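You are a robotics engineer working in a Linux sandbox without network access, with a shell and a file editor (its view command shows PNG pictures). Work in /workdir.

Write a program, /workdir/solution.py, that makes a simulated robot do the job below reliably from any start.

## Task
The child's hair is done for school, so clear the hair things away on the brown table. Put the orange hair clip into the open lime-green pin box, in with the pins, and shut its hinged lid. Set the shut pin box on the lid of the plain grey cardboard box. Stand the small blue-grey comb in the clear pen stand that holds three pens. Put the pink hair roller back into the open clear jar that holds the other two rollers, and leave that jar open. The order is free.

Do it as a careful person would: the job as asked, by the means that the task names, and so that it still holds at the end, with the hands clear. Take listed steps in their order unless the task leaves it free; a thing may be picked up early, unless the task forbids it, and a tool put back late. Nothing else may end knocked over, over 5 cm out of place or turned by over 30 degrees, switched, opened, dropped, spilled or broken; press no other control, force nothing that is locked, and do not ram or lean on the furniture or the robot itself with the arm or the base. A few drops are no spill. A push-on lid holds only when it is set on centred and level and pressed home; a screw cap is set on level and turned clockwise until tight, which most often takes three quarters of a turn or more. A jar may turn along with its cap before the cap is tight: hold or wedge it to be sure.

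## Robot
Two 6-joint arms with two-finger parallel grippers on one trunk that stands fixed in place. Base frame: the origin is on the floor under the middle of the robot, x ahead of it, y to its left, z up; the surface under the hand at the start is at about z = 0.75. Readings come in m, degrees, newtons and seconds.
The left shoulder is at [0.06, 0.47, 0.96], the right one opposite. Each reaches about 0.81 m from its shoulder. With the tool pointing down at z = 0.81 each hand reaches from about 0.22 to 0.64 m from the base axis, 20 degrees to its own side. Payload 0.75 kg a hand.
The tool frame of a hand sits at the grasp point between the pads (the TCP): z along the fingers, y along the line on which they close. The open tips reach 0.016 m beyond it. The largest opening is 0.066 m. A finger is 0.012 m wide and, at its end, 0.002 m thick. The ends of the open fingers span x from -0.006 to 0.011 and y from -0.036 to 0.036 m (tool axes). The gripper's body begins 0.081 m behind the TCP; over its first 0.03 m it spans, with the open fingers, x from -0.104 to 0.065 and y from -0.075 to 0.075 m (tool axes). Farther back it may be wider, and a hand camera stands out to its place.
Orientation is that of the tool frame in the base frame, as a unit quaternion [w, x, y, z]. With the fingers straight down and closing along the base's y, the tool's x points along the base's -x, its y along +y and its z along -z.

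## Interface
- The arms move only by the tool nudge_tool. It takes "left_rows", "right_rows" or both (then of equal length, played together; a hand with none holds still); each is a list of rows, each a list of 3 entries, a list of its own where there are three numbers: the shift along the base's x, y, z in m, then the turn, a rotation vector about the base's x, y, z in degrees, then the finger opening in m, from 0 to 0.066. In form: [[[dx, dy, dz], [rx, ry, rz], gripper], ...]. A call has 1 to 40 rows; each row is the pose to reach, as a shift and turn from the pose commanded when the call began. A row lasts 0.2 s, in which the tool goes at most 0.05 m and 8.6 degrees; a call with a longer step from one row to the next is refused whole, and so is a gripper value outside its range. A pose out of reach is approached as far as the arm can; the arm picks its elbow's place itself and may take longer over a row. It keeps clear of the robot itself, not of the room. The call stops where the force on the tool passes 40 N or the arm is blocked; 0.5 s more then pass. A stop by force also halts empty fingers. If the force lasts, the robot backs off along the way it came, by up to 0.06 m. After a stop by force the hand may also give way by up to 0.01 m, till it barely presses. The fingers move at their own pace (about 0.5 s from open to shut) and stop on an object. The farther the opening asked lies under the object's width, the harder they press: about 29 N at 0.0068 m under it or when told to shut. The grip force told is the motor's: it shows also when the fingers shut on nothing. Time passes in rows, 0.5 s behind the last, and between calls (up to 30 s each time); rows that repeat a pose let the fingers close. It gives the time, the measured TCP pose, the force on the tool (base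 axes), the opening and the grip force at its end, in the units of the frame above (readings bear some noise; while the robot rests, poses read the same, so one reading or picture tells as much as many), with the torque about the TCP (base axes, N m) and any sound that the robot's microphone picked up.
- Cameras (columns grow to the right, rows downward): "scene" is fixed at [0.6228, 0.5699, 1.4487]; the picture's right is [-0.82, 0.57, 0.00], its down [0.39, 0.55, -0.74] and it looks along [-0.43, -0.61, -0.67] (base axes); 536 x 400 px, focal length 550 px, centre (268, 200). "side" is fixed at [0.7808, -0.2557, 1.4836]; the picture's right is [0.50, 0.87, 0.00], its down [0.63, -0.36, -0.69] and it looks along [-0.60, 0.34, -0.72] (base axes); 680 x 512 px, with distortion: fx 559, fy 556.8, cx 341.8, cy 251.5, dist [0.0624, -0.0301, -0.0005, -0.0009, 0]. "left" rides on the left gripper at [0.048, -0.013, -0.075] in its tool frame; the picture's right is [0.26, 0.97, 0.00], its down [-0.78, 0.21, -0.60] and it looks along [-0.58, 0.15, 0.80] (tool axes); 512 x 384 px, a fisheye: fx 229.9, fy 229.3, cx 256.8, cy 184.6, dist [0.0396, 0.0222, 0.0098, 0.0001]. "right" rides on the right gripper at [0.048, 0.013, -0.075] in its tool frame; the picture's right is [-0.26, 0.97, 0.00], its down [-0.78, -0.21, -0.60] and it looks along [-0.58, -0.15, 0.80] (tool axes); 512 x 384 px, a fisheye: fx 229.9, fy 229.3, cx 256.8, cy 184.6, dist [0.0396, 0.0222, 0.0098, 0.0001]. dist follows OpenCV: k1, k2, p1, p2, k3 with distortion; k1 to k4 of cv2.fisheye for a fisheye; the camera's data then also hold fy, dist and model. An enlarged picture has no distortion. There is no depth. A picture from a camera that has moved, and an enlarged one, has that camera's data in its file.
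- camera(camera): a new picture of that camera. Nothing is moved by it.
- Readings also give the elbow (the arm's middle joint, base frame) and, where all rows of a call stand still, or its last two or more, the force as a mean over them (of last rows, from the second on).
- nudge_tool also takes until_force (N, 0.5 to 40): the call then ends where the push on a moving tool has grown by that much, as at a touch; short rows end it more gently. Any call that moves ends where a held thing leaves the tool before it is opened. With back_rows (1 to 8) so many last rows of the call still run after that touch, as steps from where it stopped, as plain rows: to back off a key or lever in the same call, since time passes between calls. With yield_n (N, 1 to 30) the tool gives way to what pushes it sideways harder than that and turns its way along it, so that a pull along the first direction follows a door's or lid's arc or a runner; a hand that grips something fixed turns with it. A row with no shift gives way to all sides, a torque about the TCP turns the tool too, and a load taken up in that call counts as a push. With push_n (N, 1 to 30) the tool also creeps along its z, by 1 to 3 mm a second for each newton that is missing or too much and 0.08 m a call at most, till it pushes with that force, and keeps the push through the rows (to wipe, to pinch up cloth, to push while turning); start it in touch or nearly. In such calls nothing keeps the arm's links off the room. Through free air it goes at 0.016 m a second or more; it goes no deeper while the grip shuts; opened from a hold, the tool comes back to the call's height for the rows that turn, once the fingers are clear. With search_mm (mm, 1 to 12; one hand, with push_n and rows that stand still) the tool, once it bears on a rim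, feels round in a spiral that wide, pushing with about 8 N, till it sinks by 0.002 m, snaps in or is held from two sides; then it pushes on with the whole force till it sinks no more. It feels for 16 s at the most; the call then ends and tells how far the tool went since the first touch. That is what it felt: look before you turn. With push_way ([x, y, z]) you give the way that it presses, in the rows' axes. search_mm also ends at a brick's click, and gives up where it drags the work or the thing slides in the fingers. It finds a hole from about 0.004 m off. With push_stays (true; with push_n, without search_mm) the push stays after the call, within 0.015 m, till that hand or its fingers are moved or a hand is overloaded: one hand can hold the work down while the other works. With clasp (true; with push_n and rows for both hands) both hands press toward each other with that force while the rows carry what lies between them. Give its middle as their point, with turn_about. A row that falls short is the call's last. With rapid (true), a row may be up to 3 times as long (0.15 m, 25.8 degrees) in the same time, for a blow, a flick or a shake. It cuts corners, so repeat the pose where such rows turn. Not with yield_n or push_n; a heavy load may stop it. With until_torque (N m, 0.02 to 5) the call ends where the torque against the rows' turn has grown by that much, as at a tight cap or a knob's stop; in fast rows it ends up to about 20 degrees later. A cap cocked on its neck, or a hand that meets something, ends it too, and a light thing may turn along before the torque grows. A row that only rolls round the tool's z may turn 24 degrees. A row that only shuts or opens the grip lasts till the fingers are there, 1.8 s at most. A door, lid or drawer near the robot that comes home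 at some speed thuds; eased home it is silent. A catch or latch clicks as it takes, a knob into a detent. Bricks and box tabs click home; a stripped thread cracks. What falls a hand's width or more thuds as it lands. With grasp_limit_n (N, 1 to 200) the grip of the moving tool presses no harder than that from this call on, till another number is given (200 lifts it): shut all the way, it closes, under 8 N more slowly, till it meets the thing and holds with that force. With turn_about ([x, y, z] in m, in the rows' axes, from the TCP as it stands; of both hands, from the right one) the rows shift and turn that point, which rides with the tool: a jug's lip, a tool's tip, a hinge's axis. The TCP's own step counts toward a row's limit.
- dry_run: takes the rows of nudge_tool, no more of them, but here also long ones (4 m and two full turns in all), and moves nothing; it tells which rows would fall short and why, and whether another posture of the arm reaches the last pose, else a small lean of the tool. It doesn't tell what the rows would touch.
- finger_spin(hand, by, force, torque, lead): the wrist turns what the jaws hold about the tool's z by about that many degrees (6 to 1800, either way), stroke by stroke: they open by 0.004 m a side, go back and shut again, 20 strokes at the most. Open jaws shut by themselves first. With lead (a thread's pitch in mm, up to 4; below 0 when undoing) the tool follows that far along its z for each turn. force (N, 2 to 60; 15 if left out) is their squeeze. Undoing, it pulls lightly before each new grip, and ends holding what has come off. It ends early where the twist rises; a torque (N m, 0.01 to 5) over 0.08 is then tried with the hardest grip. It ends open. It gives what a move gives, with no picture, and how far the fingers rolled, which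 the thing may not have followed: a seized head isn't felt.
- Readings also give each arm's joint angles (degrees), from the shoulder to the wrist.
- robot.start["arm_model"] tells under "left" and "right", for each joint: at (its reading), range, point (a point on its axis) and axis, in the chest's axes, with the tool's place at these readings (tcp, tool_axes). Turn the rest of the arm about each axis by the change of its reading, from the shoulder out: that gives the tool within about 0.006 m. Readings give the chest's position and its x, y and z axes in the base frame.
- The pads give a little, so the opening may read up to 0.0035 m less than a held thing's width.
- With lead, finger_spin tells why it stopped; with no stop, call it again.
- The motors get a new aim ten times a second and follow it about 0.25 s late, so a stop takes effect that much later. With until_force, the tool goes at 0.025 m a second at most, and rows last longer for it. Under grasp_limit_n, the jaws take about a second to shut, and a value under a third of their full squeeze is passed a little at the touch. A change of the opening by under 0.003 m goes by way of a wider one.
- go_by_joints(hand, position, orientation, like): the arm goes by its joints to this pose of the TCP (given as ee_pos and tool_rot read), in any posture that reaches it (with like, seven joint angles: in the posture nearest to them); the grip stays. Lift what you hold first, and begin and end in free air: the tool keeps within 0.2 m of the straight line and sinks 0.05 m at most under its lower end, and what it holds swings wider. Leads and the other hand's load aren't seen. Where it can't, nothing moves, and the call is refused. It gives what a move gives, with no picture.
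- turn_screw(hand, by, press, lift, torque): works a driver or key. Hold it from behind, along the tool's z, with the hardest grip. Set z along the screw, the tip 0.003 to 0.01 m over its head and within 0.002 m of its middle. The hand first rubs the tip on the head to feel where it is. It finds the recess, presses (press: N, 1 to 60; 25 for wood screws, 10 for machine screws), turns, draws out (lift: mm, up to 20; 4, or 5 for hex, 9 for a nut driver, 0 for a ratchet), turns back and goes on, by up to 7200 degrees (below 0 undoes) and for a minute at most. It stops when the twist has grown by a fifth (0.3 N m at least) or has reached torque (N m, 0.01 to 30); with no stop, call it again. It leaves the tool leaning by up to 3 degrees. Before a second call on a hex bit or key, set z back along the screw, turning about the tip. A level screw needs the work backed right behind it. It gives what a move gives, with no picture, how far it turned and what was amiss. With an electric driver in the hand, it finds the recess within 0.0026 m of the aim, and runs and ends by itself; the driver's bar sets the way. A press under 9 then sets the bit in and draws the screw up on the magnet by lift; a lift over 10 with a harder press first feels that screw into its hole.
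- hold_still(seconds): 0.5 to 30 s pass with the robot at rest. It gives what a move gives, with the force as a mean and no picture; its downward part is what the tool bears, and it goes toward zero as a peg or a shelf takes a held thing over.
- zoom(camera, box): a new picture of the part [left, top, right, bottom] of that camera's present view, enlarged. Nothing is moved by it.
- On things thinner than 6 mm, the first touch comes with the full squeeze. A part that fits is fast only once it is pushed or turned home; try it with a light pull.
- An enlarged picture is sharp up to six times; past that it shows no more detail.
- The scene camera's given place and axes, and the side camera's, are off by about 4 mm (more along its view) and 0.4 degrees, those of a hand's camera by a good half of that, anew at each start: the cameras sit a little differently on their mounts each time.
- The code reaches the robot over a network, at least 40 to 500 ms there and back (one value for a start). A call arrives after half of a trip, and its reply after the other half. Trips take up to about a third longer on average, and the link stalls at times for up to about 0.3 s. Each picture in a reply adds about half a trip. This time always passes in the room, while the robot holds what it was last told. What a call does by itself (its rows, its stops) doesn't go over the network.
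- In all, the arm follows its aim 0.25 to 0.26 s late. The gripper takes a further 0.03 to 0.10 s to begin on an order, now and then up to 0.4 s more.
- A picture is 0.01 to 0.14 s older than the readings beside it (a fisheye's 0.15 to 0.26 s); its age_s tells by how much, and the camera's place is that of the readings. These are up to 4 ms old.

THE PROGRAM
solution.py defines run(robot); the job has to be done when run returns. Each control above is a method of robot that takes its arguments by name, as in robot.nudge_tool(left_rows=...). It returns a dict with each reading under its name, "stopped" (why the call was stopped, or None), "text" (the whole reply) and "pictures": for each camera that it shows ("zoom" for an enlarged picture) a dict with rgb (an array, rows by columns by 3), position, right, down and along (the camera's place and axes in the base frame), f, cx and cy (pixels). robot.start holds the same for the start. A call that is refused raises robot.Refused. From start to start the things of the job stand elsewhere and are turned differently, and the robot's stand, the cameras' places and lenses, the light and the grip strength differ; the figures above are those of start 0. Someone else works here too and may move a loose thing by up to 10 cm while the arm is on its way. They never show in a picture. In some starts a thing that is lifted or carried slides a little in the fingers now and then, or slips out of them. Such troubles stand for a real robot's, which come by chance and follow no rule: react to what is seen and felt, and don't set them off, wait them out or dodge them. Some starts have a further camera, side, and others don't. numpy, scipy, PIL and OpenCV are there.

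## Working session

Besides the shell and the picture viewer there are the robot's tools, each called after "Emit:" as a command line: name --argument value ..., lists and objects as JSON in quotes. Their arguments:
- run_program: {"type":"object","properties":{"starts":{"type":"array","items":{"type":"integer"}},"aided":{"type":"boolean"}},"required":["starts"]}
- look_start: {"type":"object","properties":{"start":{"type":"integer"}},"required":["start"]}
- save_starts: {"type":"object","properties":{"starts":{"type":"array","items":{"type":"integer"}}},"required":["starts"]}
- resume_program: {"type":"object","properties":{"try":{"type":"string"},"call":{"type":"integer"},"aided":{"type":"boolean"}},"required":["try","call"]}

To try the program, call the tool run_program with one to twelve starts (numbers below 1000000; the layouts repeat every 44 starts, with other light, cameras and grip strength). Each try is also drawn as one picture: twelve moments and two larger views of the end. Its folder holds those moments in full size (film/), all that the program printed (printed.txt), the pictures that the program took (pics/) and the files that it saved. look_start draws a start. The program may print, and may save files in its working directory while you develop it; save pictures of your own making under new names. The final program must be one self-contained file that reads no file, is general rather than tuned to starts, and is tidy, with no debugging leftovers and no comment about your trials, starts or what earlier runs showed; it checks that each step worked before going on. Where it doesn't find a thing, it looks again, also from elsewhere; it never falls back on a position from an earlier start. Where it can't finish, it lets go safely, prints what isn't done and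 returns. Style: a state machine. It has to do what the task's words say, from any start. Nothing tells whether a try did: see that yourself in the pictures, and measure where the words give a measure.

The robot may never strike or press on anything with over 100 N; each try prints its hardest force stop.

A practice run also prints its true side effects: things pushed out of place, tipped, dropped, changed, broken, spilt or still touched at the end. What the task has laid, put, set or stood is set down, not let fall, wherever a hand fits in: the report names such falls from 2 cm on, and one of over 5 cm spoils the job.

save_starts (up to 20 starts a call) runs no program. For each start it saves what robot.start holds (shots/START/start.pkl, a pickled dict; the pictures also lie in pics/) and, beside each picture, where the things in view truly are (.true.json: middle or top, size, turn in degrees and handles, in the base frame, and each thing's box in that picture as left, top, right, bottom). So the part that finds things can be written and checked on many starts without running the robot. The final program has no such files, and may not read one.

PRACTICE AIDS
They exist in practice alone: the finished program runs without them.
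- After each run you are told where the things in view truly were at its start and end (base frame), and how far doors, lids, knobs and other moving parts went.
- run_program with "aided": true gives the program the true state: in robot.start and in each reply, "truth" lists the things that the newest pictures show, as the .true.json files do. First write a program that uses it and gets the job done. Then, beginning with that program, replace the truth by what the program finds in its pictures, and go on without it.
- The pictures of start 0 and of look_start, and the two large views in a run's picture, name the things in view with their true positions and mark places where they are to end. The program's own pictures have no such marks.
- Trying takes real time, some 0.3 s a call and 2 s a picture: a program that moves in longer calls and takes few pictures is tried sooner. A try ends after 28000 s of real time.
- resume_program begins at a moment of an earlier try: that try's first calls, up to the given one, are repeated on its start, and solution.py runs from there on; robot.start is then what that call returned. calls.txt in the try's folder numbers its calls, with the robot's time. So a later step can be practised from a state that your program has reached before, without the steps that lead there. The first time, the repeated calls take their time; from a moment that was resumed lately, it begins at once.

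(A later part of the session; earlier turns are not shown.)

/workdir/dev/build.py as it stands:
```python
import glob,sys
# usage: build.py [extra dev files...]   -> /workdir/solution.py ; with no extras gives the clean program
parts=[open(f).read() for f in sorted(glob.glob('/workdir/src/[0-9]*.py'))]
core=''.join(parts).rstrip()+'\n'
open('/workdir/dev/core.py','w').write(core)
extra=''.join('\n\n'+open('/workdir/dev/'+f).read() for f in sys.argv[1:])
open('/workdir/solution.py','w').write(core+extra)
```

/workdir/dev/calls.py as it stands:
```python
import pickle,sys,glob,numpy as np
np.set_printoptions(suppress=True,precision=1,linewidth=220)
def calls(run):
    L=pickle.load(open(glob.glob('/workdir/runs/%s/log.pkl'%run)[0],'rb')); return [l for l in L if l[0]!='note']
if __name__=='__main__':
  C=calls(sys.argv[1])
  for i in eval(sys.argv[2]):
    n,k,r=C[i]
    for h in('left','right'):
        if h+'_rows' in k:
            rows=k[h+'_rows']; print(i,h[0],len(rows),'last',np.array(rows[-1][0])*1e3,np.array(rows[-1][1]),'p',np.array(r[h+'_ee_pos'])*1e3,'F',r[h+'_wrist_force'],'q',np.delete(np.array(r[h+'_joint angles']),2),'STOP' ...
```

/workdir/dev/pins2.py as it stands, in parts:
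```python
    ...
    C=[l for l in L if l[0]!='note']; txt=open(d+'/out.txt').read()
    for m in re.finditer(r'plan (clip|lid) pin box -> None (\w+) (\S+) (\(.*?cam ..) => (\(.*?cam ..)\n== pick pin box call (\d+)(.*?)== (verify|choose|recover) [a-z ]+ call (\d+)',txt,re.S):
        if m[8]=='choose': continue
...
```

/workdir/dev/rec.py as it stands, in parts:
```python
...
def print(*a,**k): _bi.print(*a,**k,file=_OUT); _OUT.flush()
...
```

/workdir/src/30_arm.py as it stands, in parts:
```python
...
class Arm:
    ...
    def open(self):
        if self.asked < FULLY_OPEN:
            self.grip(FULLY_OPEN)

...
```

```bash
cd /workdir/dev; sed -i 's/(\\(\.\*?cam \.\.) => (\\(\.\*?cam \.\.)/(\\([^\\n]*?cam ..) => (\\([^\\n]*?cam ..)/' pins2.py; grep -n "finditer" pins2.py | cut -c1-140; python3 pins2.py 02 03 04 | grep -v "^ " | cut -c1-200 | tail -60
```

```text
9:    for m in re.finditer(r'plan (clip|lid) pin box -> None (\w+) (\S+) (\([^\n]*?cam ..) => (\([^\n]*?cam ..)\n== pick pin box call (\d+)(
023_start1 r 7.8 (649,-202,13) tilt 20 az 40 cam dn w 2.2 z 16.3  | t0 0,13 0,-1 0,-14 | t7 0,16 1,2 2,-12 | t7 1,17 3,3 2,-12 | t0 3,17 2,3 2,-12
023_start3 r 6.5 (600,-41,13) tilt 36 az 55 cam up w 2.0 z 14.3  | t0 0,13 0,-14 | t0 0,13 0,-15 | t1 0,12 0,-2 0,-15 | t0 -1,12 -1,-3 0,-16
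023_start30 r 13.1 (565,-61,13) tilt 20 az 64 cam up w 3.1 z 11.2  | t0 1,13 0,0 0,-14 | t0 0,13 0,0 0,-14 | t8 0,13 0,-1 0,-14 | t0 0,12 0,-1 0,-14
025_start1 r 10.8 (649,-200,14) tilt 22 az 37 cam dn w 1.7 z 9.6  | t0 0,13 0,0 0,-14 | t8 8,18/86 8,10 7,1 | t8 7,17/87 7,10 7,0 | t0 8,17/90 7,10 8,0
025_start13 r 7.2 (554,-14,14) tilt 28 az 64 cam up w 1.9 z 15.4  | t0 0,13 0,0 0,-15 | t8 5,15 3,0 4,-17 | t9 6,16 4,0 5,-17 | t0 4,14 2,-1 3,-18
025_start17 l 8.3 (544,3,15) tilt 34 az -48 cam dn w 1.8 z 12.4  | t0 0,12 0,0 0,-14 | t8 1,15/98 -3,5 0,-12 | t8 0,15/97 -3,6 0,-12 | t0 0,16/90 -3,8 0,-13
025_start19 r 7.6 (643,-184,14) tilt 28 az -3 cam up w 1.7 z 12.9  | t0 0,0 0,-14 | t8 2,4 0,-11 | t8 1,15/172 3,4 0,-10 | t0 1,19/180 3,13 0,-11
025_start20 r 14.2 (557,-55,14) tilt 22 az 51 cam dn w 1.9 z 13.4  | t0 1,13 0,0 0,-14 | t8 4,11 4,-2 6,-14 | t8 3,11 | t0 4,10
025_start24 r 7.6 (580,-99,13) tilt 17 az 51 cam up w 2.1 z 9.0  | t0 0,13 0,0 0,-14 | t8 21,20/97 -12,13/30 5,-7/172 | t8 22,21/97 -11,13/30 5,-6/172 | t0 6,21/159 -7,9 6,-11/180
025_start33 r 7.8 (556,-38,13) tilt 17 az 31 cam up w 1.8 z 11.7  | t0 0,12 0,-1 0,-15 | t7 -1,14 0,0 0,-14 | t8 -1,13 0,0 -1,-14 | t0 0,13 0,0 0,-14
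025_start35 r 6.4 (503,-38,11) tilt 15 az 16 cam dn w 1.6 z 11.5  | t0 0,13 0,0 0,-15 | t0 0,13 0,0 1,-14 | t0 0,13 0,-1 1,-14 | t0 0,13 0,0 0,-14
031_start1 r 10.0 (643,-203,13) tilt 18 az 18 cam dn w 2.2 z 14.5  | t0 0,13 0,-1 0,-14 | t0 0,13 0,0 0,-14 | t1 0,12 0,0 0,-14 | t0 -1,13 0,0 0,-14
031_start17 l 7.0 (538,13,14) tilt 30 az -60 cam dn w 2.3 z 12.1  | t0 0,12 0,0 0,-14 | t0 1,13 0,0 0,-14 | t1 0,13 0,0 0,-14 | t0 0,13 0,0 0,-14
031_start18 r 11.8 (518,-38,12) tilt 15 az 38 cam dn w 2.3 z 12.7  | t0 0,12 0,-1 0,-15 | t0 0,13 0,0 0,-14 | t1 0,13 0,0 0,-14 | t0 0,13 0,0 0,-14
031_start18 r 5.7 (447,-88,11) tilt 0 az 0 cam dn w 1.9 z 11.0  | t0 0,13 0,0 0,-14 | t0 1,14 2,0 1,-13 | t1 1,14 2,0 1,-13 | t0 0,14 1,0 1,-14
031_start18 r 5.7 (469,-111,11) tilt 0 az 0 cam dn w 2.0 z 7.1  | t0 0,14 1,0 1,-14 | t0 0,13 0,0 0,-15 | t1 0,14 0,0 0,-13 | t0 0,13 0,0 1,-15
031_start18 r 5.7 (469,-111,11) tilt 0 az 0 cam dn w 2.4 z 6.1  | t0 0,13 0,0 1,-15 | t0 1,13 -3,0 -3,-13 | t1 0,13 -3,0 -3,-13 | t0 0,13 1,0 1,-13
031_start18 r 5.7 (414,-81,11) tilt 0 az 0 cam dn w 2.2 z 11.1  | t0 0,13 1,0 1,-13 | t0 0,13 2,0 2,-14 | t1 0,13 2,0 2,-14 | t0 0,13 2,0 2,-14
031_start18 r 5.7 (417,-80,11) tilt 0 az 0 cam dn w 2.3 z 10.0  | t0 0,13 2,0 2,-14 | t0 0,13 1,0 1,-15 | t1 0,13 1,0 2,-14 | t0 0,13 1,0 1,-14
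031_start18 r 5.7 (469,-110,11) tilt nan az 0 cam dn w 2.2 z 9.0  | t0 0,13 1,0 1,-14 | t0 0,13 0,0 1,-15 | t0 -1,13 0,0 0,-14 | t0 0,13 0,0 1,-15
031_start18 r 5.8 (415,-80,11) tilt 0 az 0 cam dn w 2.1 z 7.0  | t0 0,13 0,0 1,-15 | t0 -1,13 0,0 0,-14 | t0 0,13 0,0 1,-15 | t0 0,13 -2,-2/180 0,-15
031_start18 r 5.8 (419,-82,11) tilt 0 az 0 cam dn w 1.7 z 6.6  | t0 0,13 -2,-2/180 0,-15 | t0 -1,14 -4,-2/180 0,-14 | t2 -23,8/34 -1,-5 -21,-18/31 | t0 -9,6/22 -2,-6 -7,-19/21
031_start18 r 5.8 (471,-111,11) tilt 0 az 0 cam dn w 2.1 z 11.1  | t0 -9,6/22 -2,-6 -7,-19/21 | t0 -9,7/21 0,-4 -5,-19 | t7 16,0/166 7,-1/170 0,-16/173 | t0 16,0/171 6,-1/177 0,-16/180
031_start18 r 5.8 (471,-110,11) tilt nan az 0 cam dn w 1.8 z 9.5  | t0 16,0/171 6,-1/177 0,-16/180 | t0 16,0/171 6,-1/177 0,-16/180 | t0 16,0/172 6,0/177 0,-16/180 | t0 16,0/171 7,-1/177 0,-16/180
031_start18 r 5.9 (419,-78,11) tilt 0 az 0 cam dn w 2.0 z 8.0  | t0 16,0/171 7,-1/177 0,-16/180 | t0 16,0/170 6,-1/177 0,-16/180 | t0 16,0/171 6,0/177 0,-16/180 | t0 16,0/171 6,0/177 0,-16/180
031_start19 r 11.6 (633,-181,14) tilt 30 az -17 cam up w 2.1 z 9.9  | t0 0,13 0,0 0,-14 | t0 0,12 0,0 0,-14 | t0 0,13 0,0 0,-13 | t0 5,9 5,-4 5,-13
031_start24 r 8.9 (580,-97,13) tilt 21 az 78 cam up w 2.2 z 9.7  | t0 0,13 0,0 0,-14 | t0 0,13 0,0 -1,-14 | t2 0,13 0,0 0,-14 | t1 -1,13 -1,0 0,-15
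031_start3 r 6.9 (594,-51,14) tilt 36 az 56 cam up w 2.0 z 10.7  | t0 0,12 0,0 0,-15 | t0 0,12 0,-1 0,-15 | t1 0,13 0,-1 0,-14 | t0 0,13 0,-1 0,-16
031_start30 r 9.8 (605,-105,13) tilt 21 az 41 cam up w 2.1 z 13.1  | t0 1,13 0,0 0,-14 | t0 -1,13 -1,0 -1,-14 | t0 0,12 0,0 0,-15 | t0 0,13 0,0 0,-14
031_start38 r 6.0 (534,-160,12) tilt 6 az 21 cam dn w 2.2 z 9.6  | t0 0,12 0,0 0,-14 | t0 0,12 0,0 0,-14 | t0 0,12 0,-1 0,-15 | t0 0,13 0,0 0,-15
032_start18 r 11.7 (517,-39,12) tilt 15 az 38 cam dn w 2.1 z 10.9  | t0 0,14 0,0 0,-13 | t0 0,12 0,0 0,-14 | t1 0,13 0,0 0,-14 | t0 0,13 0,-1 0,-14
032_start22 r 5.5 (358,-107,12) tilt 12 az -155 cam up w 1.8 z 11.1  | t0 0,13 0,0 0,-15 | t0 0,12 0,0 0,-15 | t0 0,12 0,0 0,-14 | t0 0,13 0,-1 0,-15
032_start22 r 5.4 (334,-119,12) tilt 12 az 90 cam up w 1.9 z 11.0  | t0 0,13 0,-1 0,-15 | t0 1,13 0,0 0,-14 | t1 0,13 0,-1 0,-15 | t0 0,12 0,0 0,-14
032_start22 r 5.4 (334,-121,12) tilt 12 az -90 cam up w 1.8 z 9.6  | t0 0,12 0,0 0,-14 | t0 0,13 0,0 0,-13 | t0 0,13 0,0 0,-13 | t0 0,14 0,0 0,-13
032_start35 r 5.7 (473,-15,13) tilt 27 az 106 cam up w 2.0 z 12.4  | t0 0,13 0,0 0,-15 | t0 0,13 0,0 0,-14 | t0 0,13 0,-1 0,-14 | t0 0,13 0,-1 0,-14
032_start38 r 6.1 (534,-160,12) tilt 6 az 21 cam dn w 2.2 z 13.6  | t0 0,12 0,0 0,-14 | t0 0,13 0,0 0,-14 | t0 0,13 0,0 0,-14 | t0 1,13 1,-1 1,-15
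033_start22 r 5.5 (359,-107,12) tilt 6 az -155 cam up w 1.8 z 9.6  | t0 0,13 0,0 0,-15 | t0 -1,12 0,-1 0,-15 | t1 -1,12 0,-1 0,-15 | t0 -1,12 0,0 0,-5
034_start32 r 6.8 (572,-157,12) tilt 12 az 47 cam dn w 2.1 z 12.0  | t0 0,12 0,-1 0,-14 | t0 -1,12 -1,-1 -1,-15 | t0 0,13 0,0 -1,-14 | t0 0,13 0,0 -1,-14
034_start34 r 8.3 (528,-16,13) tilt 21 az 62 cam up w 2.0 z 16.5  | t0 0,13 0,0 0,-14 | t0 0,12 0,-1 0,-14 | t4 0,13 0,-1 0,-15 | t0 0,13 0,-1 0,-15
036_start28 r 5.8 (390,-48,11) tilt 0 az 0 cam dn w 1.9 z 9.6  | t0 0,13 0,0 0,-14 | t0 0,13 0,0 1,-14 | t0 0,13 0,0 0,-14 | t0 0,13 0,0 0,-14
038_start33 r 7.1 (557,-36,13) tilt 21 az 58 cam up w 2.0 z 14.4  | t0 0,12 0,-1 0,-15 | t0 -1,12 -1,-1 -1,-14 | t0 -1,13 0,0 0,-14 | t0 0,12 -1,-1 -1,-15
039_start61 l 7.4 (531,18,13) tilt 27 az -60 cam dn w 2.4 z 9.4  | t0 0,12 0,0 0,-14 | t0 0,12 0,-1 0,-15 | t0 0,13 0,0 0,-13 | t0 0,13 0,0 0,-14
039_start63 r 11.1 (651,-201,13) tilt 27 az -16 cam up w 1.9 z 10.0  | t0 0,13 0,0 0,-14 | t0 0,13 0,0 0,-13 | t1 0,13 0,0 0,-13 | t0 0,13 0,0 0,-14
039_start64 r 10.6 (558,-48,13) tilt 18 az 30 cam dn w 1.8 z 7.6  | t0 0,13 0,0 0,-14 | t0 1,14 -1,1 1,-13 | t0 1,14 0,1 | t20 0,14/20 0,2/20
039_start68 r 8.5 (580,-88,13) tilt 21 az 78 cam up w 1.9 z 12.0  | t0 0,13 0,0 0,-14 | t0 1,12 1,0 1,-15 | t0 1,13 2,0 2,-14 | t0 0,14 1,0 1,-13
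039_start74 r 9.6 (610,-113,13) tilt 21 az 41 cam up w 1.9 z 12.7  | t0 1,13 0,0 0,-14 | t0 0,12 0,0 0,-14 | t1 0,12 0,0 0,-14 | t0 0,13 0,0 0,-14
042_start89 r 10.8 (648,-201,13) tilt 18 az 19 cam dn w 2.2 z 8.5  | t0 0,13 0,-1 0,-14 | t0 0,12 0,0 0,-15 | t0 0,13 -1,0 0,-14 | t0 0,12 0,-1 0,-15
042_start91 r 7.0 (606,-54,14) tilt 36 az 56 cam up w 1.8 z 14.1  | t0 0,12 0,0 0,-15 | t0 0,13 0,0 0,-14 | t1 0,13 0,0 0,-14 | t0 0,13 0,0 0,-14
043_start101 r 9.2 (553,-18,14) tilt 33 az 80 cam up w 1.9 z 12.5  | t0 0,13 0,0 0,-15 | t0 0,13 0,0 0,-14 | t1 0,13 1,0 0,-15 | t0 -1,13 -1,0 -2,-15
044_start110 r 5.5 (358,-104,12) tilt 9 az -155 cam up w 2.3 z 11.4  | t0 0,13 0,0 0,-15 | t0 0,14 0,0 0,-14 | t0 0,13 0,0 0,-14 | t0 0,13 0,0 0,-14
044_start112 r 8.5 (579,-97,13) tilt 21 az 77 cam up w 2.1 z 12.5  | t0 0,13 0,0 0,-14 | t0 0,13 0,0 0,-15 | t0 0,13 0,0 0,-14 | t0 0,12 0,-1 0,-15
045_start118 r 10.3 (607,-103,13) tilt 21 az 41 cam up w 2.1 z 8.3  | t0 1,13 0,0 0,-14 | t0 0,12 0,0 -4,-14 | t0 0,12 0,0 -4,-14 | t0 0,13 0,0 3,-15
045_start120 r 6.0 (577,-188,13) tilt 27 az -41 cam up w 2.3 z 12.3  | t0 0,13 0,-1 0,-14 | t0 0,12 0,0 0,-14 | t1 0,14 0,0 0,-14 | t0 0,13 0,0 0,-15
045_start121 r 9.2 (545,-73,12) tilt 15 az 59 cam up w 2.1 z 11.8  | t0 0,12 0,-1 0,-15 | t0 1,12 1,-1 2,-15 | t1 1,12 1,-1 1,-15 | t0 1,12 1,-1 1,-14
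045_start122 r 6.6 (460,0,12) tilt 15 az 62 cam up w 1.7 z 12.9  | t0 0,13 0,0 0,-14 | t0 0,12 0,-1 0,-16 | t0 0,12 0,-1 0,-16 | t0 0,12 0,-2 0,-16
045_start123 r 6.1 (506,-32,12) tilt 15 az 16 cam up w 2.1 z 7.9  | t0 0,13 0,0 0,-15 | t0 -1,12 -1,-1 0,-15 | t0 0,12 0,0 0,-15 | t0 -1,12 0,-1 0,-15
046_start105 l 6.9 (535,13,13) tilt 27 az -60 cam dn w 1.9 z 12.1  | t0 0,12 0,0 0,-14 | t0 0,14 0,0 0,-13 | t1 1,14 0,0 0,-14 | t0 0,13 0,0 0,-13
046_start106 r 11.2 (516,-35,13) tilt 18 az 37 cam dn w 2.0 z 11.8  | t0 0,14 0,0 0,-13 | t0 0,13 0,0 0,-14 | t0 0,13 0,0 0,-14 | t0 0,12 0,-1 0,-15
046_start107 r 7.7 (636,-188,14) tilt 30 az -17 cam up w 2.1 z 13.3  | t0 0,13 0,0 0,-14 | t0 0,12 0,-1 0,-15 | t0 0,11 0,-1 0,-15 | t0 0,13 0,0 0,-14
046_start108 r 10.4 (557,-57,13) tilt 18 az 30 cam dn w 2.5 z 11.6  | t0 0,13 0,0 0,-14 | t0 0,12 0,-1 0,-15 | t4 21,19/44 0,14 23,9/43 | t0 20,18/48 0,15 22,8/43
```

```bash
cd /workdir/dev; cat x_res.py; ls ../runs/046_start108/ | head -50; sed -n 150,158p ../runs/046_start108/calls.txt | cut -c1-200; grep -n "SLID\|hold #" ../runs/046_start108/out.txt | cut -c1-120
```

```text
def run(robot):
    job=restore(robot,'039_start74',139,'choose'); job.done|={'clip','lid','pin box'}; job.scene.clutter=np.vstack([job.scene.clutter,ROBOT_BODY])
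    drive(job,job.choose,lambda j,s:j.plan and j.plan.state=='pick')
STOP_AT=3
calls.txt
film
film.png
log.pkl
out.txt
pics
printed.txt
snap0_survey.pkl
snap117_deliver.pkl
snap131_verify.pkl
snap137_choose.pkl
snap138_pick.pkl
snap154_deliver.pkl
snap171_verify.pkl
snap177_choose.pkl
snap177_pick.pkl
snap196_deliver.pkl
snap207_verify.pkl
snap213_choose.pkl
snap213_shut.pkl
snap230_verify.pkl
snap236_choose.pkl
snap236_shut.pkl
snap253_verify.pkl
snap259_choose.pkl
snap259_shut.pkl
snap26_choose.pkl
snap276_verify.pkl
snap27_pick.pkl
snap282_choose.pkl
snap282_shut.pkl
snap300_verify.pkl
snap306_choose.pkl
snap306_shut.pkl
snap324_verify.pkl
snap330_choose.pkl
snap330_shut.pkl
snap348_verify.pkl
snap354_choose.pkl
snap354_shut.pkl
snap372_verify.pkl
snap378_choose.pkl
snap378_pick.pkl
snap398_deliver.pkl
snap411_verify.pkl
snap416_choose.pkl
snap417_pick.pkl
snap41_deliver.pkl
snap432_deliver.pkl
snap448_verify.pkl
150 288.3 s nudge_tool
151 290.3 s nudge_tool
152 291.4 s nudge_tool
153 291.5 s camera
154 294.0 s nudge_tool
155 294.0 s camera
156 304.9 s nudge_tool
157 305.9 s nudge_tool
158 305.9 s camera
13:  hold #42  21.0 q 0.15 0.16 0.16 [ 0.8  0.2 -1.3] -0.3°
15:  hold #45  21.0 q 0.26 0.26 0.27 [-0.2  0.2  0.2] -0.9°
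28:  hold #79  21.3 q 0.42 0.43 0.42 [ 0.2 -0.  -0.4] -0.3°
30:  hold #82  21.3 q 0.40 0.41 0.41 [-0.1 -0.   0.1] -0.5°
49:  hold #118  28.3 q 0.57 0.57 0.33 [-0.6  0.   0.9] -0.4°
51:  hold #121  28.0 q 0.52 0.57 0.34 [-0.6  0.   2.8] 1.1°
66:  hold #155  2.3 q 0.08 0.25 0.17 [ 0.4  0.  -0.3] -4.7°
68:  hold #158  2.3 q 0.01 0.08 0.16 [-4.3 -1.5 -1.1] -12.3°
71:  SLID jam #165-169 rose 1.6 short 0.2
83:  hold #197  11.1 q 0.51 0.51 0.53 [-1.6 -0.6  2.4] 4.1°
85:  hold #200  11.0 q 0.47 0.53 0.56 [ 0.2 -0.4 -0.6] -6.0°
208:  hold #399  56.9 q 0.38 0.39 0.42 [ 0.6  0.5 -2.2] 2.2°
210:  hold #402  56.9 q 0.35 0.39 0.40 [ 1.   0.3 -1.3] 0.4°
228:  hold #433  57.9 q 0.33 0.36 0.37 [-0.1  0.7  0.6] -1.2°
230:  hold #436  57.2 q 0.32 0.35 0.36 [-0.7  0.4  1.9] -2.2°
```

```bash
cd /workdir/dev; python3 - <<'E'
from calls import *
C=calls('046_start108'); rows=C[154][1]['right_rows']; print(np.array([r[0] for r in rows])*1e3, [r[2] for r in rows])
for i in (145,149,150,151,152,154): print(i,[ (t['name'],t['centre'],t.get('yaw'),t.get('tilt'),t.get('foot_top_z')) for t in C[i][2]['truth'] if t['name'] in('hair pin','pin box')][:2], C[i][2].get('right_grip_force'))
open('x_res.py','w').write('''
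def run(robot):
    rows=%r
    R=np.array([r[0]+r[1] for r in rows]); R=np.vstack([np.zeros(6),R]); t=np.linspace(0,6,19); R=np.array([np.interp(t,range(7),c) for c in R.T]).T
    for d in np.diff(R,axis=0):
        r=robot.nudge_tool(right_rows=[[d[:3].tolist(),d[3:].tolist(),0.0]])
        print(np.array(r['right_ee_pos'])*1e3,r['right_opening'],' '.join('%%s %%s t%%d'%%(t['name'][-3:],(np.array(t['centre'])*1e3).astype(int).tolist(),t['tilt']) for t in r['truth'] if t['name'] in('hair pin','pin box')))
'''%rows)
E
python3 build.py x_trace.py x_res.py rec.py
```

```text
[[ 4.5  5.  33.2]
 [ 4.3  4.8 38.2]
 [ 3.6  5.2 43.2]
 [ 3.4  5.  48.2]
 [ 3.2  4.8 53.2]
 [ 3.   4.6 58.2]] [0.0, 0.0, 0.0, 0.0, 0.0, 0.0]
145 [('pin box', [0.537, -0.033, 0.76], 121.0, 0, [0.75, 0.77]), ('hair pin', [0.537, -0.032, 0.755], 121.0, 0, [0.754, 0.756])] None
149 [('pin box', [0.537, -0.033, 0.76], 121.0, 0, [0.75, 0.77]), ('hair pin', [0.537, -0.032, 0.755], 121.0, 0, [0.754, 0.756])] 0.1
150 [('pin box', [0.537, -0.033, 0.76], 121.0, 0, [0.75, 0.77]), ('hair pin', [0.537, -0.032, 0.755], 121.0, 0, [0.754, 0.756])] 0.1
151 [('pin box', [0.537, -0.033, 0.76], 121.0, 0, [0.75, 0.77]), ('hair pin', [0.538, -0.033, 0.755], 121.0, 0, [0.754, 0.756])] 10.5
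152 [('pin box', [0.537, -0.033, 0.76], 121.0, 0, [0.75, 0.77]), ('hair pin', [0.538, -0.032, 0.755], 121.0, 0, [0.754, 0.756])] 9.7
154 [('pin box', [0.537, -0.032, 0.79], 121.0, 4, [0.777, 0.802]), ('hair pin', [0.524, -0.039, 0.783], -56.0, 4, [0.782, 0.785])] 20.1
```

Emit:
resume_program --try "046_start108" --call 153 --aided true

```text
start 108: the program ran to its end; ended at 292 s after 1 calls; force stops 0; side effects: pin box is still touched; picture: runs/047_start108/film.png
truly, at the start (base frame, m): orange hair clip middle [0.659, -0.223, 0.751], turned -172.0 degrees; pin box middle [0.537, -0.033, 0.76], turned 121.0 degrees; pin box lid middle [0.503, -0.053, 0.799], turned to 101.1 degrees (shut 0.0, open 115.0); gift box lid middle [0.601, 0.092, 0.811], turned -45.0 degrees; fine comb middle [0.284, 0.001, 0.751], turned -45.0 degrees; pen stand middle [0.382, 0.141, 0.788], turned -45.0 degrees; hair roller middle [0.457, -0.088, 0.78], turned 52.0 degrees; roller jar middle [0.46, 0.035, 0.794], turned -45.0 degrees; pen middle [0.373, 0.141, 0.812], turned -42.0 degrees; pen middle [0.381, 0.157, 0.808], turned -44.0 degrees; pen middle [0.396, 0.118, 0.811], turned -46.0 degrees; hair roller middle [0.445, 0.04, 0.784], turned -100.0 degrees; hair roller middle [0.471, 0.046, 0.784], turned -100.0 degrees; charging plug middle [0.445, 0.225, 0.753], turned -174.0 degrees; folded notice middle [0.304, 0.366, 0.765], its own corners [[0.27, 0.282, 0.75], [0.295, 0.284, 0.807], [0.279, 0.443, 0.807], [0.253, 0.441, 0.75]], 53% lying open; phone middle [0.419, 0.352, 0.754], turned -174.0 degrees
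truly, at the end (base frame, m): orange hair clip middle [0.659, -0.223, 0.751], turned -172.0 degrees; pin box middle [0.537, -0.033, 0.76], turned 121.0 degrees; pin box lid middle [0.501, -0.054, 0.799], turned to 104.7 degrees (shut 0.0, open 115.0); gift box lid middle [0.601, 0.092, 0.811], turned -45.0 degrees; fine comb middle [0.378, 0.124, 0.801], turned -44.0 degrees; pen stand middle [0.382, 0.141, 0.788], turned -45.0 degrees; hair roller middle [0.464, 0.023, 0.784], turned 66.0 degrees; roller jar middle [0.46, 0.035, 0.794], turned -45.0 degrees; hair pin middle [0.537, -0.033, 0.755], turned 120.0 degrees; hair pin middle [0.549, -0.026, 0.755], turned 115.0 degrees; hair pin middle [0.525, -0.04, 0.755], turned 126.0 degrees; hair roller middle [0.471, 0.046, 0.784], turned -99.0 degrees; hair roller middle [0.445, 0.04, 0.784], turned -99.0 degrees; gift box middle [0.601, 0.092, 0.779], turned -45.0 degrees; dressing comb middle [0.706, 0.03, 0.752], turned 26.0 degrees; orange hair clip jaw middle [0.656, -0.224, 0.758], turned to -0.0 degrees (shut 0.0, open 26.0)
truly, parts that move: pin box lid turns from 0 (shut) to 115 (open) degrees: 101.1 at the start, 101.1 to 104.7 on the way, 104.7 at the end; right wardrobe door turns from 0 (shut) to 88 (open) degrees: 0 at the start, 0 to 0 on the way, 0 at the end; orange hair clip jaw turns from 0 (shut) to 26 (open) degrees: -0 at the start, -0 to -0 on the way, -0 at the end; card wallet flap turns from 0 (shut) to 170 (open) degrees: -0 at the start, -0 to -0 on the way, -0 at the end
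CRASH TypeError: unhashable type: 'list'
```

```bash
cd /workdir; cat runs/047*/out.txt | cut -c1-170
```

```text
Traceback (most recent call last):
  File "solution.py", line 2241, in run
    try: _inner(Rec(robot))
         ~~~~~~^^^^^^^^^^^^
  File "solution.py", line 2199, in run
    r=robot.nudge_tool(right_rows=[[d[:3].tolist(),d[3:].tolist(),0.0]])
  File "solution.py", line 2231, in call
    s.watch(r.get('truth') or [])
    ~~~~~~~^^^^^^^^^^^^^^^^^^^^^^
  File "solution.py", line 2216, in watch
    job=JOB and JOB[0]; busy={'roller':'hair roller','comb':'fine comb','clip':'orange hair clip','pin box':'pin box'}.get(job and job.held and job.name)
                             ~~~~~~~~~~~~~~~~~~~~~~~~~~~~~~~~~~~~~~~~~~~~~~~~~~~~~~~~~~~~~~~~~~~~~~~~~~~~~~~~~~~~~~~~~~~~~^^^^^^^^^^^^^^^^^^^^^^^^^^^^^^^
TypeError: unhashable type: 'list'

real 1 s, cpu 0 s, calls 2
```

```bash
cd /workdir/dev; sed -i 's/get(job and job.held and job.name)/get(job.name if job and job.held else None)/' rec.py; python3 build.py x_trace.py x_res.py rec.py; python3 - <<'E'
from calls import *
for run in ('046_start105','046_start106','046_start107','046_start108'):
    C=calls(run); print(run)
    for i,(n,k,r) in enumerate(C):
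        if k.get('grasp_limit_n')==2:
            h='left' if 'left_rows' in k else 'right'
            print(' ',i,[(round(C[j][2][h+'_opening']*1e3,1),C[j][2][h+'_grip_force'],round(C[j][2]['t']-C[j-1][2]['t'],1)) for j in (i,i+1,i+3,i+5) if h+'_opening' in C[j][2]])
E
```

```text
046_start105Traceback (most recent call last):
  File "<stdin>", line 7, in <module>
KeyError: 't'
```

Emit:
resume_program --try "046_start108" --call 153 --aided true

```text
start 108: the program ran to its end; ended at 306 s after 18 calls; force stops 0; side effects: hair pin tipped; pin box is still touched; picture: runs/048_start108/film.png
truly, at the start (base frame, m): orange hair clip middle [0.659, -0.223, 0.751], turned -172.0 degrees; pin box middle [0.537, -0.033, 0.76], turned 121.0 degrees; pin box lid middle [0.503, -0.053, 0.799], turned to 101.1 degrees (shut 0.0, open 115.0); gift box lid middle [0.601, 0.092, 0.811], turned -45.0 degrees; fine comb middle [0.284, 0.001, 0.751], turned -45.0 degrees; pen stand middle [0.382, 0.141, 0.788], turned -45.0 degrees; hair roller middle [0.457, -0.088, 0.78], turned 52.0 degrees; roller jar middle [0.46, 0.035, 0.794], turned -45.0 degrees; pen middle [0.373, 0.141, 0.812], turned -42.0 degrees; pen middle [0.381, 0.157, 0.808], turned -44.0 degrees; pen middle [0.396, 0.118, 0.811], turned -46.0 degrees; hair roller middle [0.445, 0.04, 0.784], turned -100.0 degrees; hair roller middle [0.471, 0.046, 0.784], turned -100.0 degrees; charging plug middle [0.445, 0.225, 0.753], turned -174.0 degrees; folded notice middle [0.304, 0.366, 0.765], its own corners [[0.27, 0.282, 0.75], [0.295, 0.284, 0.807], [0.279, 0.443, 0.807], [0.253, 0.441, 0.75]], 53% lying open; phone middle [0.419, 0.352, 0.754], turned -174.0 degrees
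truly, at the end (base frame, m): orange hair clip middle [0.659, -0.223, 0.751], turned -172.0 degrees; pin box middle [0.536, -0.03, 0.787], turned 121.0 degrees; pin box lid middle [0.498, -0.054, 0.822], turned to 105.0 degrees (shut 0.0, open 115.0); gift box lid middle [0.601, 0.092, 0.811], turned -45.0 degrees; fine comb middle [0.378, 0.124, 0.801], turned -44.0 degrees; pen stand middle [0.382, 0.141, 0.788], turned -45.0 degrees; hair roller middle [0.464, 0.023, 0.784], turned 66.0 degrees; roller jar middle [0.46, 0.035, 0.794], turned -45.0 degrees; hair pin middle [0.532, -0.039, 0.783], turned -79.0 degrees; hair pin middle [0.523, -0.037, 0.781], turned -61.0 degrees; hair pin middle [0.524, -0.015, 0.784], turned -164.0 degrees; hair roller middle [0.471, 0.046, 0.784], turned -99.0 degrees; hair roller middle [0.445, 0.04, 0.784], turned -99.0 degrees; gift box middle [0.601, 0.092, 0.779], turned -45.0 degrees; dressing comb middle [0.706, 0.03, 0.752], turned 26.0 degrees; orange hair clip jaw middle [0.656, -0.224, 0.758], turned to -0.0 degrees (shut 0.0, open 26.0)
truly, parts that move: pin box lid turns from 0 (shut) to 115 (open) degrees: 101.1 at the start, 101.1 to 105 on the way, 105 at the end; orange hair clip jaw turns from 0 (shut) to 26 (open) degrees: -0 at the start, -0 to -0 on the way, -0 at the end
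```

```bash
cd /workdir; cat runs/048*/out.txt | cut -c1-170
```

```text
[555.  -53.  778.5] 0.0025 box [537, -33, 760] t0 pin [537, -33, 755] t0 pin [549, -26, 755] t0 pin [525, -40, 755] t0
[554.  -53.1 779.1] 0.0025 box [536, -34, 761] t1 pin [536, -33, 756] t1 pin [548, -26, 756] t1 pin [524, -40, 756] t1
   >> #2-3 pin box [-1.  1.  5.] yaw 121.0 121.0 tilt 0
[554.5 -51.8 783.6] 0.0025 box [536, -32, 765] t0 pin [537, -32, 760] t0 pin [549, -25, 760] t0 pin [524, -39, 760] t0
[554.3 -51.9 784.5] 0.0025 box [536, -32, 766] t1 pin [536, -32, 761] t1 pin [548, -25, 761] t1 pin [524, -39, 761] t1
[554.3 -51.9 785. ] 0.0025 box [536, -32, 767] t1 pin [536, -32, 762] t1 pin [548, -25, 762] t1 pin [524, -39, 762] t1
[554.6 -52.4 785.6] 0.0025 box [536, -33, 767] t1 pin [537, -32, 762] t1 pin [549, -25, 762] t1 pin [524, -40, 762] t1
   >> #6-7 pin box [0. 0. 3.] yaw 121.0 121.0 tilt 1
[554.6 -52.1 786.7] 0.0025 box [536, -32, 768] t1 pin [537, -32, 763] t1 pin [549, -25, 763] t1 pin [525, -39, 763] t1
[553.9 -52.4 788.1] 0.0025 box [535, -33, 770] t1 pin [536, -33, 765] t1 pin [548, -25, 765] t1 pin [524, -40, 765] t1
   >> #8-9 pin box [0. 0. 5.] yaw 121.0 121.0 tilt 1
[554.4 -51.6 791.9] 0.0025 box [536, -32, 773] t1 pin [537, -32, 768] t1 pin [549, -25, 768] t1 pin [524, -39, 769] t1
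[554.7 -51.2 793.4] 0.0025 box [536, -32, 775] t1 pin [537, -31, 770] t1 pin [549, -24, 770] t1 pin [525, -39, 770] t1
[554.4 -51.5 793.6] 0.0025 box [536, -32, 775] t1 pin [536, -32, 770] t1 pin [548, -25, 770] t1 pin [524, -39, 770] t1
   >> #11-12 pin box [0. 0. 5.] yaw 121.0 121.0 tilt 1
[554.6 -51.5 796.1] 0.0025 box [536, -32, 778] t1 pin [537, -32, 773] t1 pin [549, -24, 772] t1 pin [524, -39, 773] t1
[554.6 -51.1 797.7] 0.0025 box [536, -31, 779] t1 pin [537, -31, 774] t1 pin [549, -24, 774] t1 pin [525, -38, 774] t1
   >> #13-14 pin box [0. 0. 3.] yaw 121.0 121.0 tilt 1
[554.6 -51.5 798.9] 0.0025 box [536, -32, 781] t1 pin [536, -31, 776] t1 pin [549, -24, 775] t1 pin [524, -39, 776] t1
[554.  -51.6 799.8] 0.0025 box [535, -32, 781] t1 pin [536, -32, 776] t1 pin [548, -25, 776] t1 pin [524, -39, 776] t1
   >> #15-16 pin box [0. 0. 3.] yaw 121.0 121.0 tilt 1
[554.5 -51.2 802. ] 0.0025 box [536, -32, 784] t1 pin [536, -32, 779] t1 pin [548, -24, 778] t1 pin [524, -39, 779] t1
   >> #16-17 pin box [0. 2. 3.] yaw 121.0 121.0 tilt 5
[554.7 -49.9 806.5] 0.0019 box [536, -30, 787] t5 pin [533, -39, 783] t3 pin [524, -37, 781] t175 pin [524, -15, 784] t2
[554.4 -50.2 806.6] 0.0019 box [536, -30, 787] t5 pin [532, -39, 783] t3 pin [523, -37, 781] t175 pin [524, -15, 784] t1
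real 11 s, cpu 0 s, calls 19
```

```bash
cd /workdir/dev; python3 - <<'E'
from calls import *
for run in ('046_start105','046_start106','046_start107','046_start108','045_start120'):
    C=calls(run); print(run)
    for i,(n,k,r) in enumerate(C):
        if k.get('grasp_limit_n')==2:
            h='left' if 'left_rows' in k else 'right'
            print(' ',i,[(round(C[j][2][h+'_opening']*1e3,1),C[j][2][h+'_grip_force']) for j in range(i,i+9) if h+'_opening' in C[j][2]])
C=calls('048_start108'); print([(r.get('right_opening'),r.get('right_grip_force')) for n,k,r in C]); print(C[17][2]['text'][:600])
E
```

```text
046_start105
  36 [(21.7, 2.8), (21.1, 20.3), (21.1, 20.1), (21.1, 20.9), (21.1, 20.5), (21.1, 20.2)]
  75 [(48.9, 2.4), (28.1, 21.8), (28.1, 22.1), (28.1, 22.0), (28.1, 22.2), (28.1, 22.3)]
  109 [(2.6, 3.2), (1.9, 21.8), (1.9, 22.7), (1.9, 21.6), (1.9, 21.9), (1.9, 22.1)]
  150 [(11.8, 2.6), (11.1, 22.3), (11.1, 22.5), (11.1, 22.2), (11.1, 22.2), (11.1, 21.8)]
  204 [(59.8, 2.7), (59.0, 20.4), (59.0, 20.2), (59.0, 20.3), (59.0, 20.3), (59.0, 20.2)]
046_start106
  39 [(21.8, 4.2), (21.1, 17.6), (21.1, 17.3), (21.1, 16.9), (21.1, 16.6), (21.1, 17.1)]
  75 [(21.9, 3.4), (21.4, 16.3), (21.4, 17.2), (21.4, 17.5), (21.4, 16.9), (21.4, 16.8)]
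  128 [(28.6, 4.1), (28.0, 17.6), (28.0, 17.7), (28.0, 18.0), (28.0, 17.9), (28.0, 18.3)]
  166 [(2.1, 14.5), (2.0, 19.4), (2.0, 19.3), (2.0, 19.2), (2.0, 18.8), (2.0, 18.9)]
  205 [(11.8, 3.3), (11.3, 17.3), (11.3, 16.9), (11.3, 17.2), (11.3, 17.2), (11.3, 16.7)]
  260 [(59.9, 3.6), (59.3, 16.8), (59.3, 16.3), (59.3, 16.4), (59.3, 16.9), (59.3, 16.4)]
046_start107
  38 [(21.7, 2.3), (21.1, 20.7), (21.1, 20.4), (20.8, 20.0), (20.8, 20.5), (20.8, 20.4)]
  76 [(21.9, 3.0), (21.0, 20.2), (21.0, 21.2), (21.0, 20.3), (21.0, 20.4), (21.0, 20.7)]
  114 [(49.4, 2.9), (27.9, 21.9), (27.9, 22.2), (27.9, 22.1), (27.9, 22.0), (27.9, 22.2)]
  152 [(3.0, 3.5), (2.1, 22.2), (2.1, 22.4), (2.1, 21.8), (2.1, 22.2), (2.1, 21.6)]
  190 [(28.6, 1.1), (11.4, 22.1), (11.4, 21.9), (11.4, 21.8), (11.4, 21.5), (11.4, 21.6)]
  245 [(59.7, 3.0), (59.0, 20.1), (59.0, 20.5), (59.0, 20.3), (59.0, 20.3), (59.0, 20.2)]
046_start108
  38 [(21.6, 2.8), (21.0, 17.9), (21.0, 18.5), (21.0, 18.3), (21.0, 18.5), (21.0, 18.6)]
  75 [(21.8, 2.6), (21.3, 18.7), (21.3, 19.2), (21.3, 18.9), (21.3, 18.8), (21.3, 18.9)]
  114 [(49.6, 3.0), (28.3, 19.9), (28.3, 19.9), (28.0, 19.9), (28.0, 20.0), (28.0, 19.3)]
  151 [(2.5, 10.5), (2.5, 9.7), (2.3, 20.1), (2.3, 20.6), (2.3, 19.7), (2.3, 19.9)]
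  193 [(11.7, 7.4), (11.1, 20.0), (11.1, 19.6), (11.0, 19.6), (11.0, 19.7), (11.0, 19.6)]
  394 [(58.4, 2.3), (56.9, 18.9), (56.9, 19.1), (56.9, 19.4), (56.9, 18.7), (56.9, 18.8)]
  429 [(58.4, 3.3), (57.9, 19.6), (57.9, 19.7), (57.2, 18.8), (57.2, 17.9), (57.2, 18.4)]
045_start120
  35 [(21.7, 3.2), (21.3, 16.1), (21.3, 16.0), (21.3, 16.1), (21.3, 16.0), (21.3, 16.2)]
  73 [(48.8, 2.1), (28.1, 16.7), (28.0, 17.0), (28.0, 17.5), (28.0, 17.3), (28.0, 17.6)]
  112 [(2.5, 3.4), (2.3, 15.8), (2.3, 16.1), (1.9, 15.5), (1.9, 16.1), (1.9, 15.7)]
  151 [(11.8, 3.0), (11.3, 16.2), (11.3, 16.3), (11.3, 16.0), (11.3, 16.2), (11.3, 16.3)]
  206 [(59.6, 3.5), (59.2, 16.1), (59.2, 16.2), (18.9, 0.0), (0.2, 8.9), (0.2, 8.6), (0.2, 9.3)]
  244 [(59.7, 3.3), (59.1, 15.8), (18.6, 0.1), (0.0, 9.5), (0.0, 9.4), (0.0, 9.5), (0.0, 9.2)]
  280 [(59.6, 3.3), (59.2, 16.0), (59.2, 15.6), (59.2, 15.3), (59.2, 15.8), (59.2, 15.4)]
[(0.0025, 10.9), (0.0025, 10.3), (0.0025, 10.0), (0.0025, 10.5), (0.0025, 10.4), (0.0025, 10.0), (0.0025, 10.4), (0.0025, 10.3), (0.0025, 10.5), (0.0025, 9.4), (0.0025, 9.9), (0.0025, 10.2), (0.0025, 10.5), (0.0025, 10.0), (0.0025, 10.2), (0.0025, 9.9), (0.0025, 10.5), (0.0019, 19.9), (0.0019, 19.6)]
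t: 304.8
left_ee_pos: [0.2782, 0.4696, 1.0197]
left_tool_rot: [-0.019, 0.006, 1.0, -0.02]
left_wrist_force: [3.1, -0.4, -0.2]
left_torque: [-0.01, -0.04, 0.02]
left_opening: 0.0659
left_grip_force: 0.0
left_joint angles: [-1.9, -24.7, 0.0, 122.1, 2.2, 85.0, -2.8]
left_elbow: [-0.0116, 0.4694, 1.2565]
right_ee_pos: [0.5547, -0.0499, 0.8065]
right_tool_rot: [0.161, -0.309, 0.937, 0.031]
right_wrist_force: [15.3, 14.4, -6.9]
right_torque: [0.07, -0.21, 0.01]
right_opening: 0.0019
right_grip_force: 19.9
right_joint angles: [41.6, 61.0, 0.0, 40.1, -4.6, 60.5, 6.7]
right_elbow: [0.2777, -0.2797, 1.0
```

```bash
cd /workdir/dev; python3 - <<'E'
from calls import *
F=[]
for d in sorted(glob.glob('/workdir/runs/03*')+glob.glob('/workdir/runs/04[0-6]*')):
    try: C=calls(d[14:])
    except Exception: continue
    for i,(n,k,r) in enumerate(C[:-9]):
        if k.get('grasp_limit_n')==2:
            h='left' if 'left_rows' in k else 'right'
            s=[(round(C[j][2][h+'_opening']*1e3,1),C[j][2][h+'_grip_force']) for j in range(i,i+9) if h+'_opening' in C[j][2]]
            if s[1][0]>0.8: F.append(s[1][1])
            if s[1][0]>0.8 and (s[1][1]<14.5 or s[0][0]<6 and s[0][1]>5): print(d[14:],i,s[:5])
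print(len(F),np.percentile(F,[0,1,2,5,50,100]))
E
```

```text
031_start17 104 [(2.3, 11.1), (2.3, 10.7), (2.3, 10.7), (2.3, 10.9), (2.3, 11.0)]
031_start18 298 [(2.4, 17.6), (2.4, 18.3), (2.4, 18.5), (2.4, 17.8), (2.4, 18.2)]
031_start18 327 [(2.2, 17.7), (2.2, 18.8), (2.2, 18.3), (2.2, 17.9), (2.2, 18.5)]
031_start19 230 [(29.5, 0.8), (28.6, 3.5), (28.2, 17.7), (28.2, 17.3), (0.2, 26.2)]
031_start3 68 [(40.4, 1.5), (33.3, 0.1), (28.1, 18.6), (28.1, 18.6), (28.1, 18.8)]
031_start3 104 [(2.0, 18.0), (2.0, 18.3), (2.0, 17.8), (2.0, 18.1), (2.0, 18.5)]
031_start30 108 [(49.2, 2.9), (29.3, 0.1), (28.1, 18.3), (28.1, 17.0), (28.1, 16.9)]
031_start30 143 [(2.2, 13.4), (2.1, 18.5), (2.1, 18.7), (2.1, 18.1), (2.1, 18.7)]
031_start38 33 [(46.2, 2.7), (28.5, 11.4), (28.2, 17.4), (28.2, 18.0), (28.2, 17.6)]
032_start10 33 [(46.8, 2.3), (36.7, 0.1), (28.1, 21.2), (28.1, 21.2), (28.1, 21.0)]
032_start18 139 [(2.3, 13.9), (2.1, 21.0), (2.1, 19.9), (2.1, 20.5), (2.1, 20.2)]
032_start22 68 [(41.5, 1.2), (30.2, 2.6), (28.1, 17.6), (28.1, 17.5), (0.1, 20.3)]
032_start22 134 [(48.8, 3.1), (46.9, 0.1), (28.3, 18.2), (28.9, 0.1), (0.0, 3.2)]
032_start22 171 [(49.1, 2.4), (40.1, 12.4), (48.3, 0.0), (48.3, 0.0), (48.3, 0.1)]
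032_start22 203 [(49.1, 3.0), (36.3, 3.3), (28.0, 18.5), (28.0, 17.6), (28.0, 18.1)]
032_start35 80 [(2.0, 12.6), (2.0, 12.1), (2.0, 12.6), (2.0, 12.4), (2.0, 12.8)]
032_start8 74 [(48.4, 1.9), (40.2, 0.1), (28.4, 20.9), (28.4, 21.3), (28.4, 20.8)]
033_start10 73 [(44.4, 2.8), (32.8, 2.8), (28.0, 20.9), (28.0, 20.9), (27.8, 21.4)]
033_start21 108 [(48.6, 3.1), (28.3, 10.5), (28.5, 19.1), (28.5, 19.0), (28.5, 18.6)]
034_start29 74 [(46.8, 1.9), (28.2, 14.2), (27.8, 19.7), (27.8, 20.2), (27.8, 19.8)]
034_start31 75 [(48.8, 1.6), (28.9, 8.9), (28.1, 18.4), (28.1, 18.0), (28.1, 17.4)]
035_start15 183 [(48.8, 3.6), (28.2, 13.7), (28.0, 19.2), (28.0, 19.2), (28.0, 19.1)]
035_start43 114 [(48.6, 3.2), (28.1, 13.4), (28.1, 18.7), (28.1, 18.5), (28.1, 19.3)]
036_start28 230 [(2.1, 13.7), (1.9, 17.7), (1.9, 17.5), (1.9, 17.4), (1.9, 17.5)]
037_start42 37 [(21.7, 3.7), (21.1, 14.4), (21.1, 14.8), (21.1, 14.4), (27.2, 0.1)]
037_start5 128 [(45.6, 2.9), (28.5, 5.9), (28.0, 17.5), (28.0, 17.9), (28.0, 18.2)]
038_start12 253 [(41.5, 1.7), (28.1, 13.5), (28.1, 17.4), (28.1, 17.3), (28.1, 17.8)]
038_start27 114 [(48.8, 2.3), (29.1, 3.9), (28.1, 18.7), (28.1, 18.8), (28.1, 18.6)]
038_start9 181 [(46.1, 3.9), (28.7, 1.4), (28.4, 18.3), (28.4, 18.1), (28.4, 19.2)]
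039_start60 75 [(49.4, 2.5), (29.1, 5.8), (0.2, 0.2), (0.2, 0.0), (0.2, 0.0)]
039_start61 74 [(47.3, 1.5), (34.2, 0.1), (28.1, 20.7), (28.1, 21.2), (28.1, 21.3)]
039_start61 110 [(2.4, 10.8), (2.4, 10.8), (2.4, 10.5), (2.4, 10.6), (2.4, 10.4)]
039_start63 288 [(60.0, 3.3), (59.1, 14.3), (59.1, 14.0), (59.1, 14.7), (59.1, 14.6)]
039_start64 154 [(2.0, 11.6), (1.8, 24.2), (1.8, 24.8), (1.8, 24.6), (1.8, 25.2)]
039_start65 114 [(48.6, 2.4), (28.2, 12.4), (28.5, 18.5), (28.5, 18.6), (28.5, 18.8)]
039_start68 151 [(2.0, 14.9), (1.9, 20.3), (1.9, 20.4), (1.9, 20.5), (1.9, 20.7)]
039_start74 112 [(48.7, 4.1), (28.8, 7.3), (28.2, 17.0), (0.0, 0.4), (0.0, 0.0)]
039_start74 151 [(1.8, 17.2), (1.9, 20.0), (1.9, 20.6), (1.9, 20.0), (1.9, 20.5)]
042_start90 74 [(47.6, 1.0), (35.6, 0.1), (28.0, 22.1), (28.0, 21.3), (28.0, 22.2)]
042_start91 113 [(2.1, 14.0), (1.8, 25.1), (1.8, 25.1), (1.8, 25.0), (1.8, 24.8)]
042_start93 109 [(44.4, 2.8), (37.3, 0.1), (28.0, 22.5), (28.0, 22.2), (28.0, 22.2)]
042_start94 112 [(49.7, 4.2), (28.1, 13.4), (28.0, 19.5), (28.0, 18.7), (28.0, 18.8)]
043_start98 83 [(28.7, 3.5), (28.1, 14.0), (28.1, 15.2), (28.1, 15.4), (28.1, 14.4)]
044_start112 111 [(48.4, 1.2), (28.3, 12.0), (28.1, 19.4), (28.1, 18.9), (28.1, 19.4)]
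045_start123 163 [(48.5, 2.4), (28.2, 12.4), (28.1, 18.8), (28.1, 19.3), (28.1, 19.2)]
046_start104 75 [(48.4, 2.1), (28.8, 9.0), (27.9, 19.1), (27.9, 18.2), (27.9, 18.6)]
046_start106 166 [(2.1, 14.5), (2.0, 19.4), (2.0, 19.3), (2.0, 19.2), (2.0, 18.8)]
046_start108 151 [(2.5, 10.5), (2.5, 9.7), (2.3, 20.1), (2.3, 20.6), (2.3, 19.7)]
565 [ 0.1  0.1  3.4 12.6 17.8 26.2]
```

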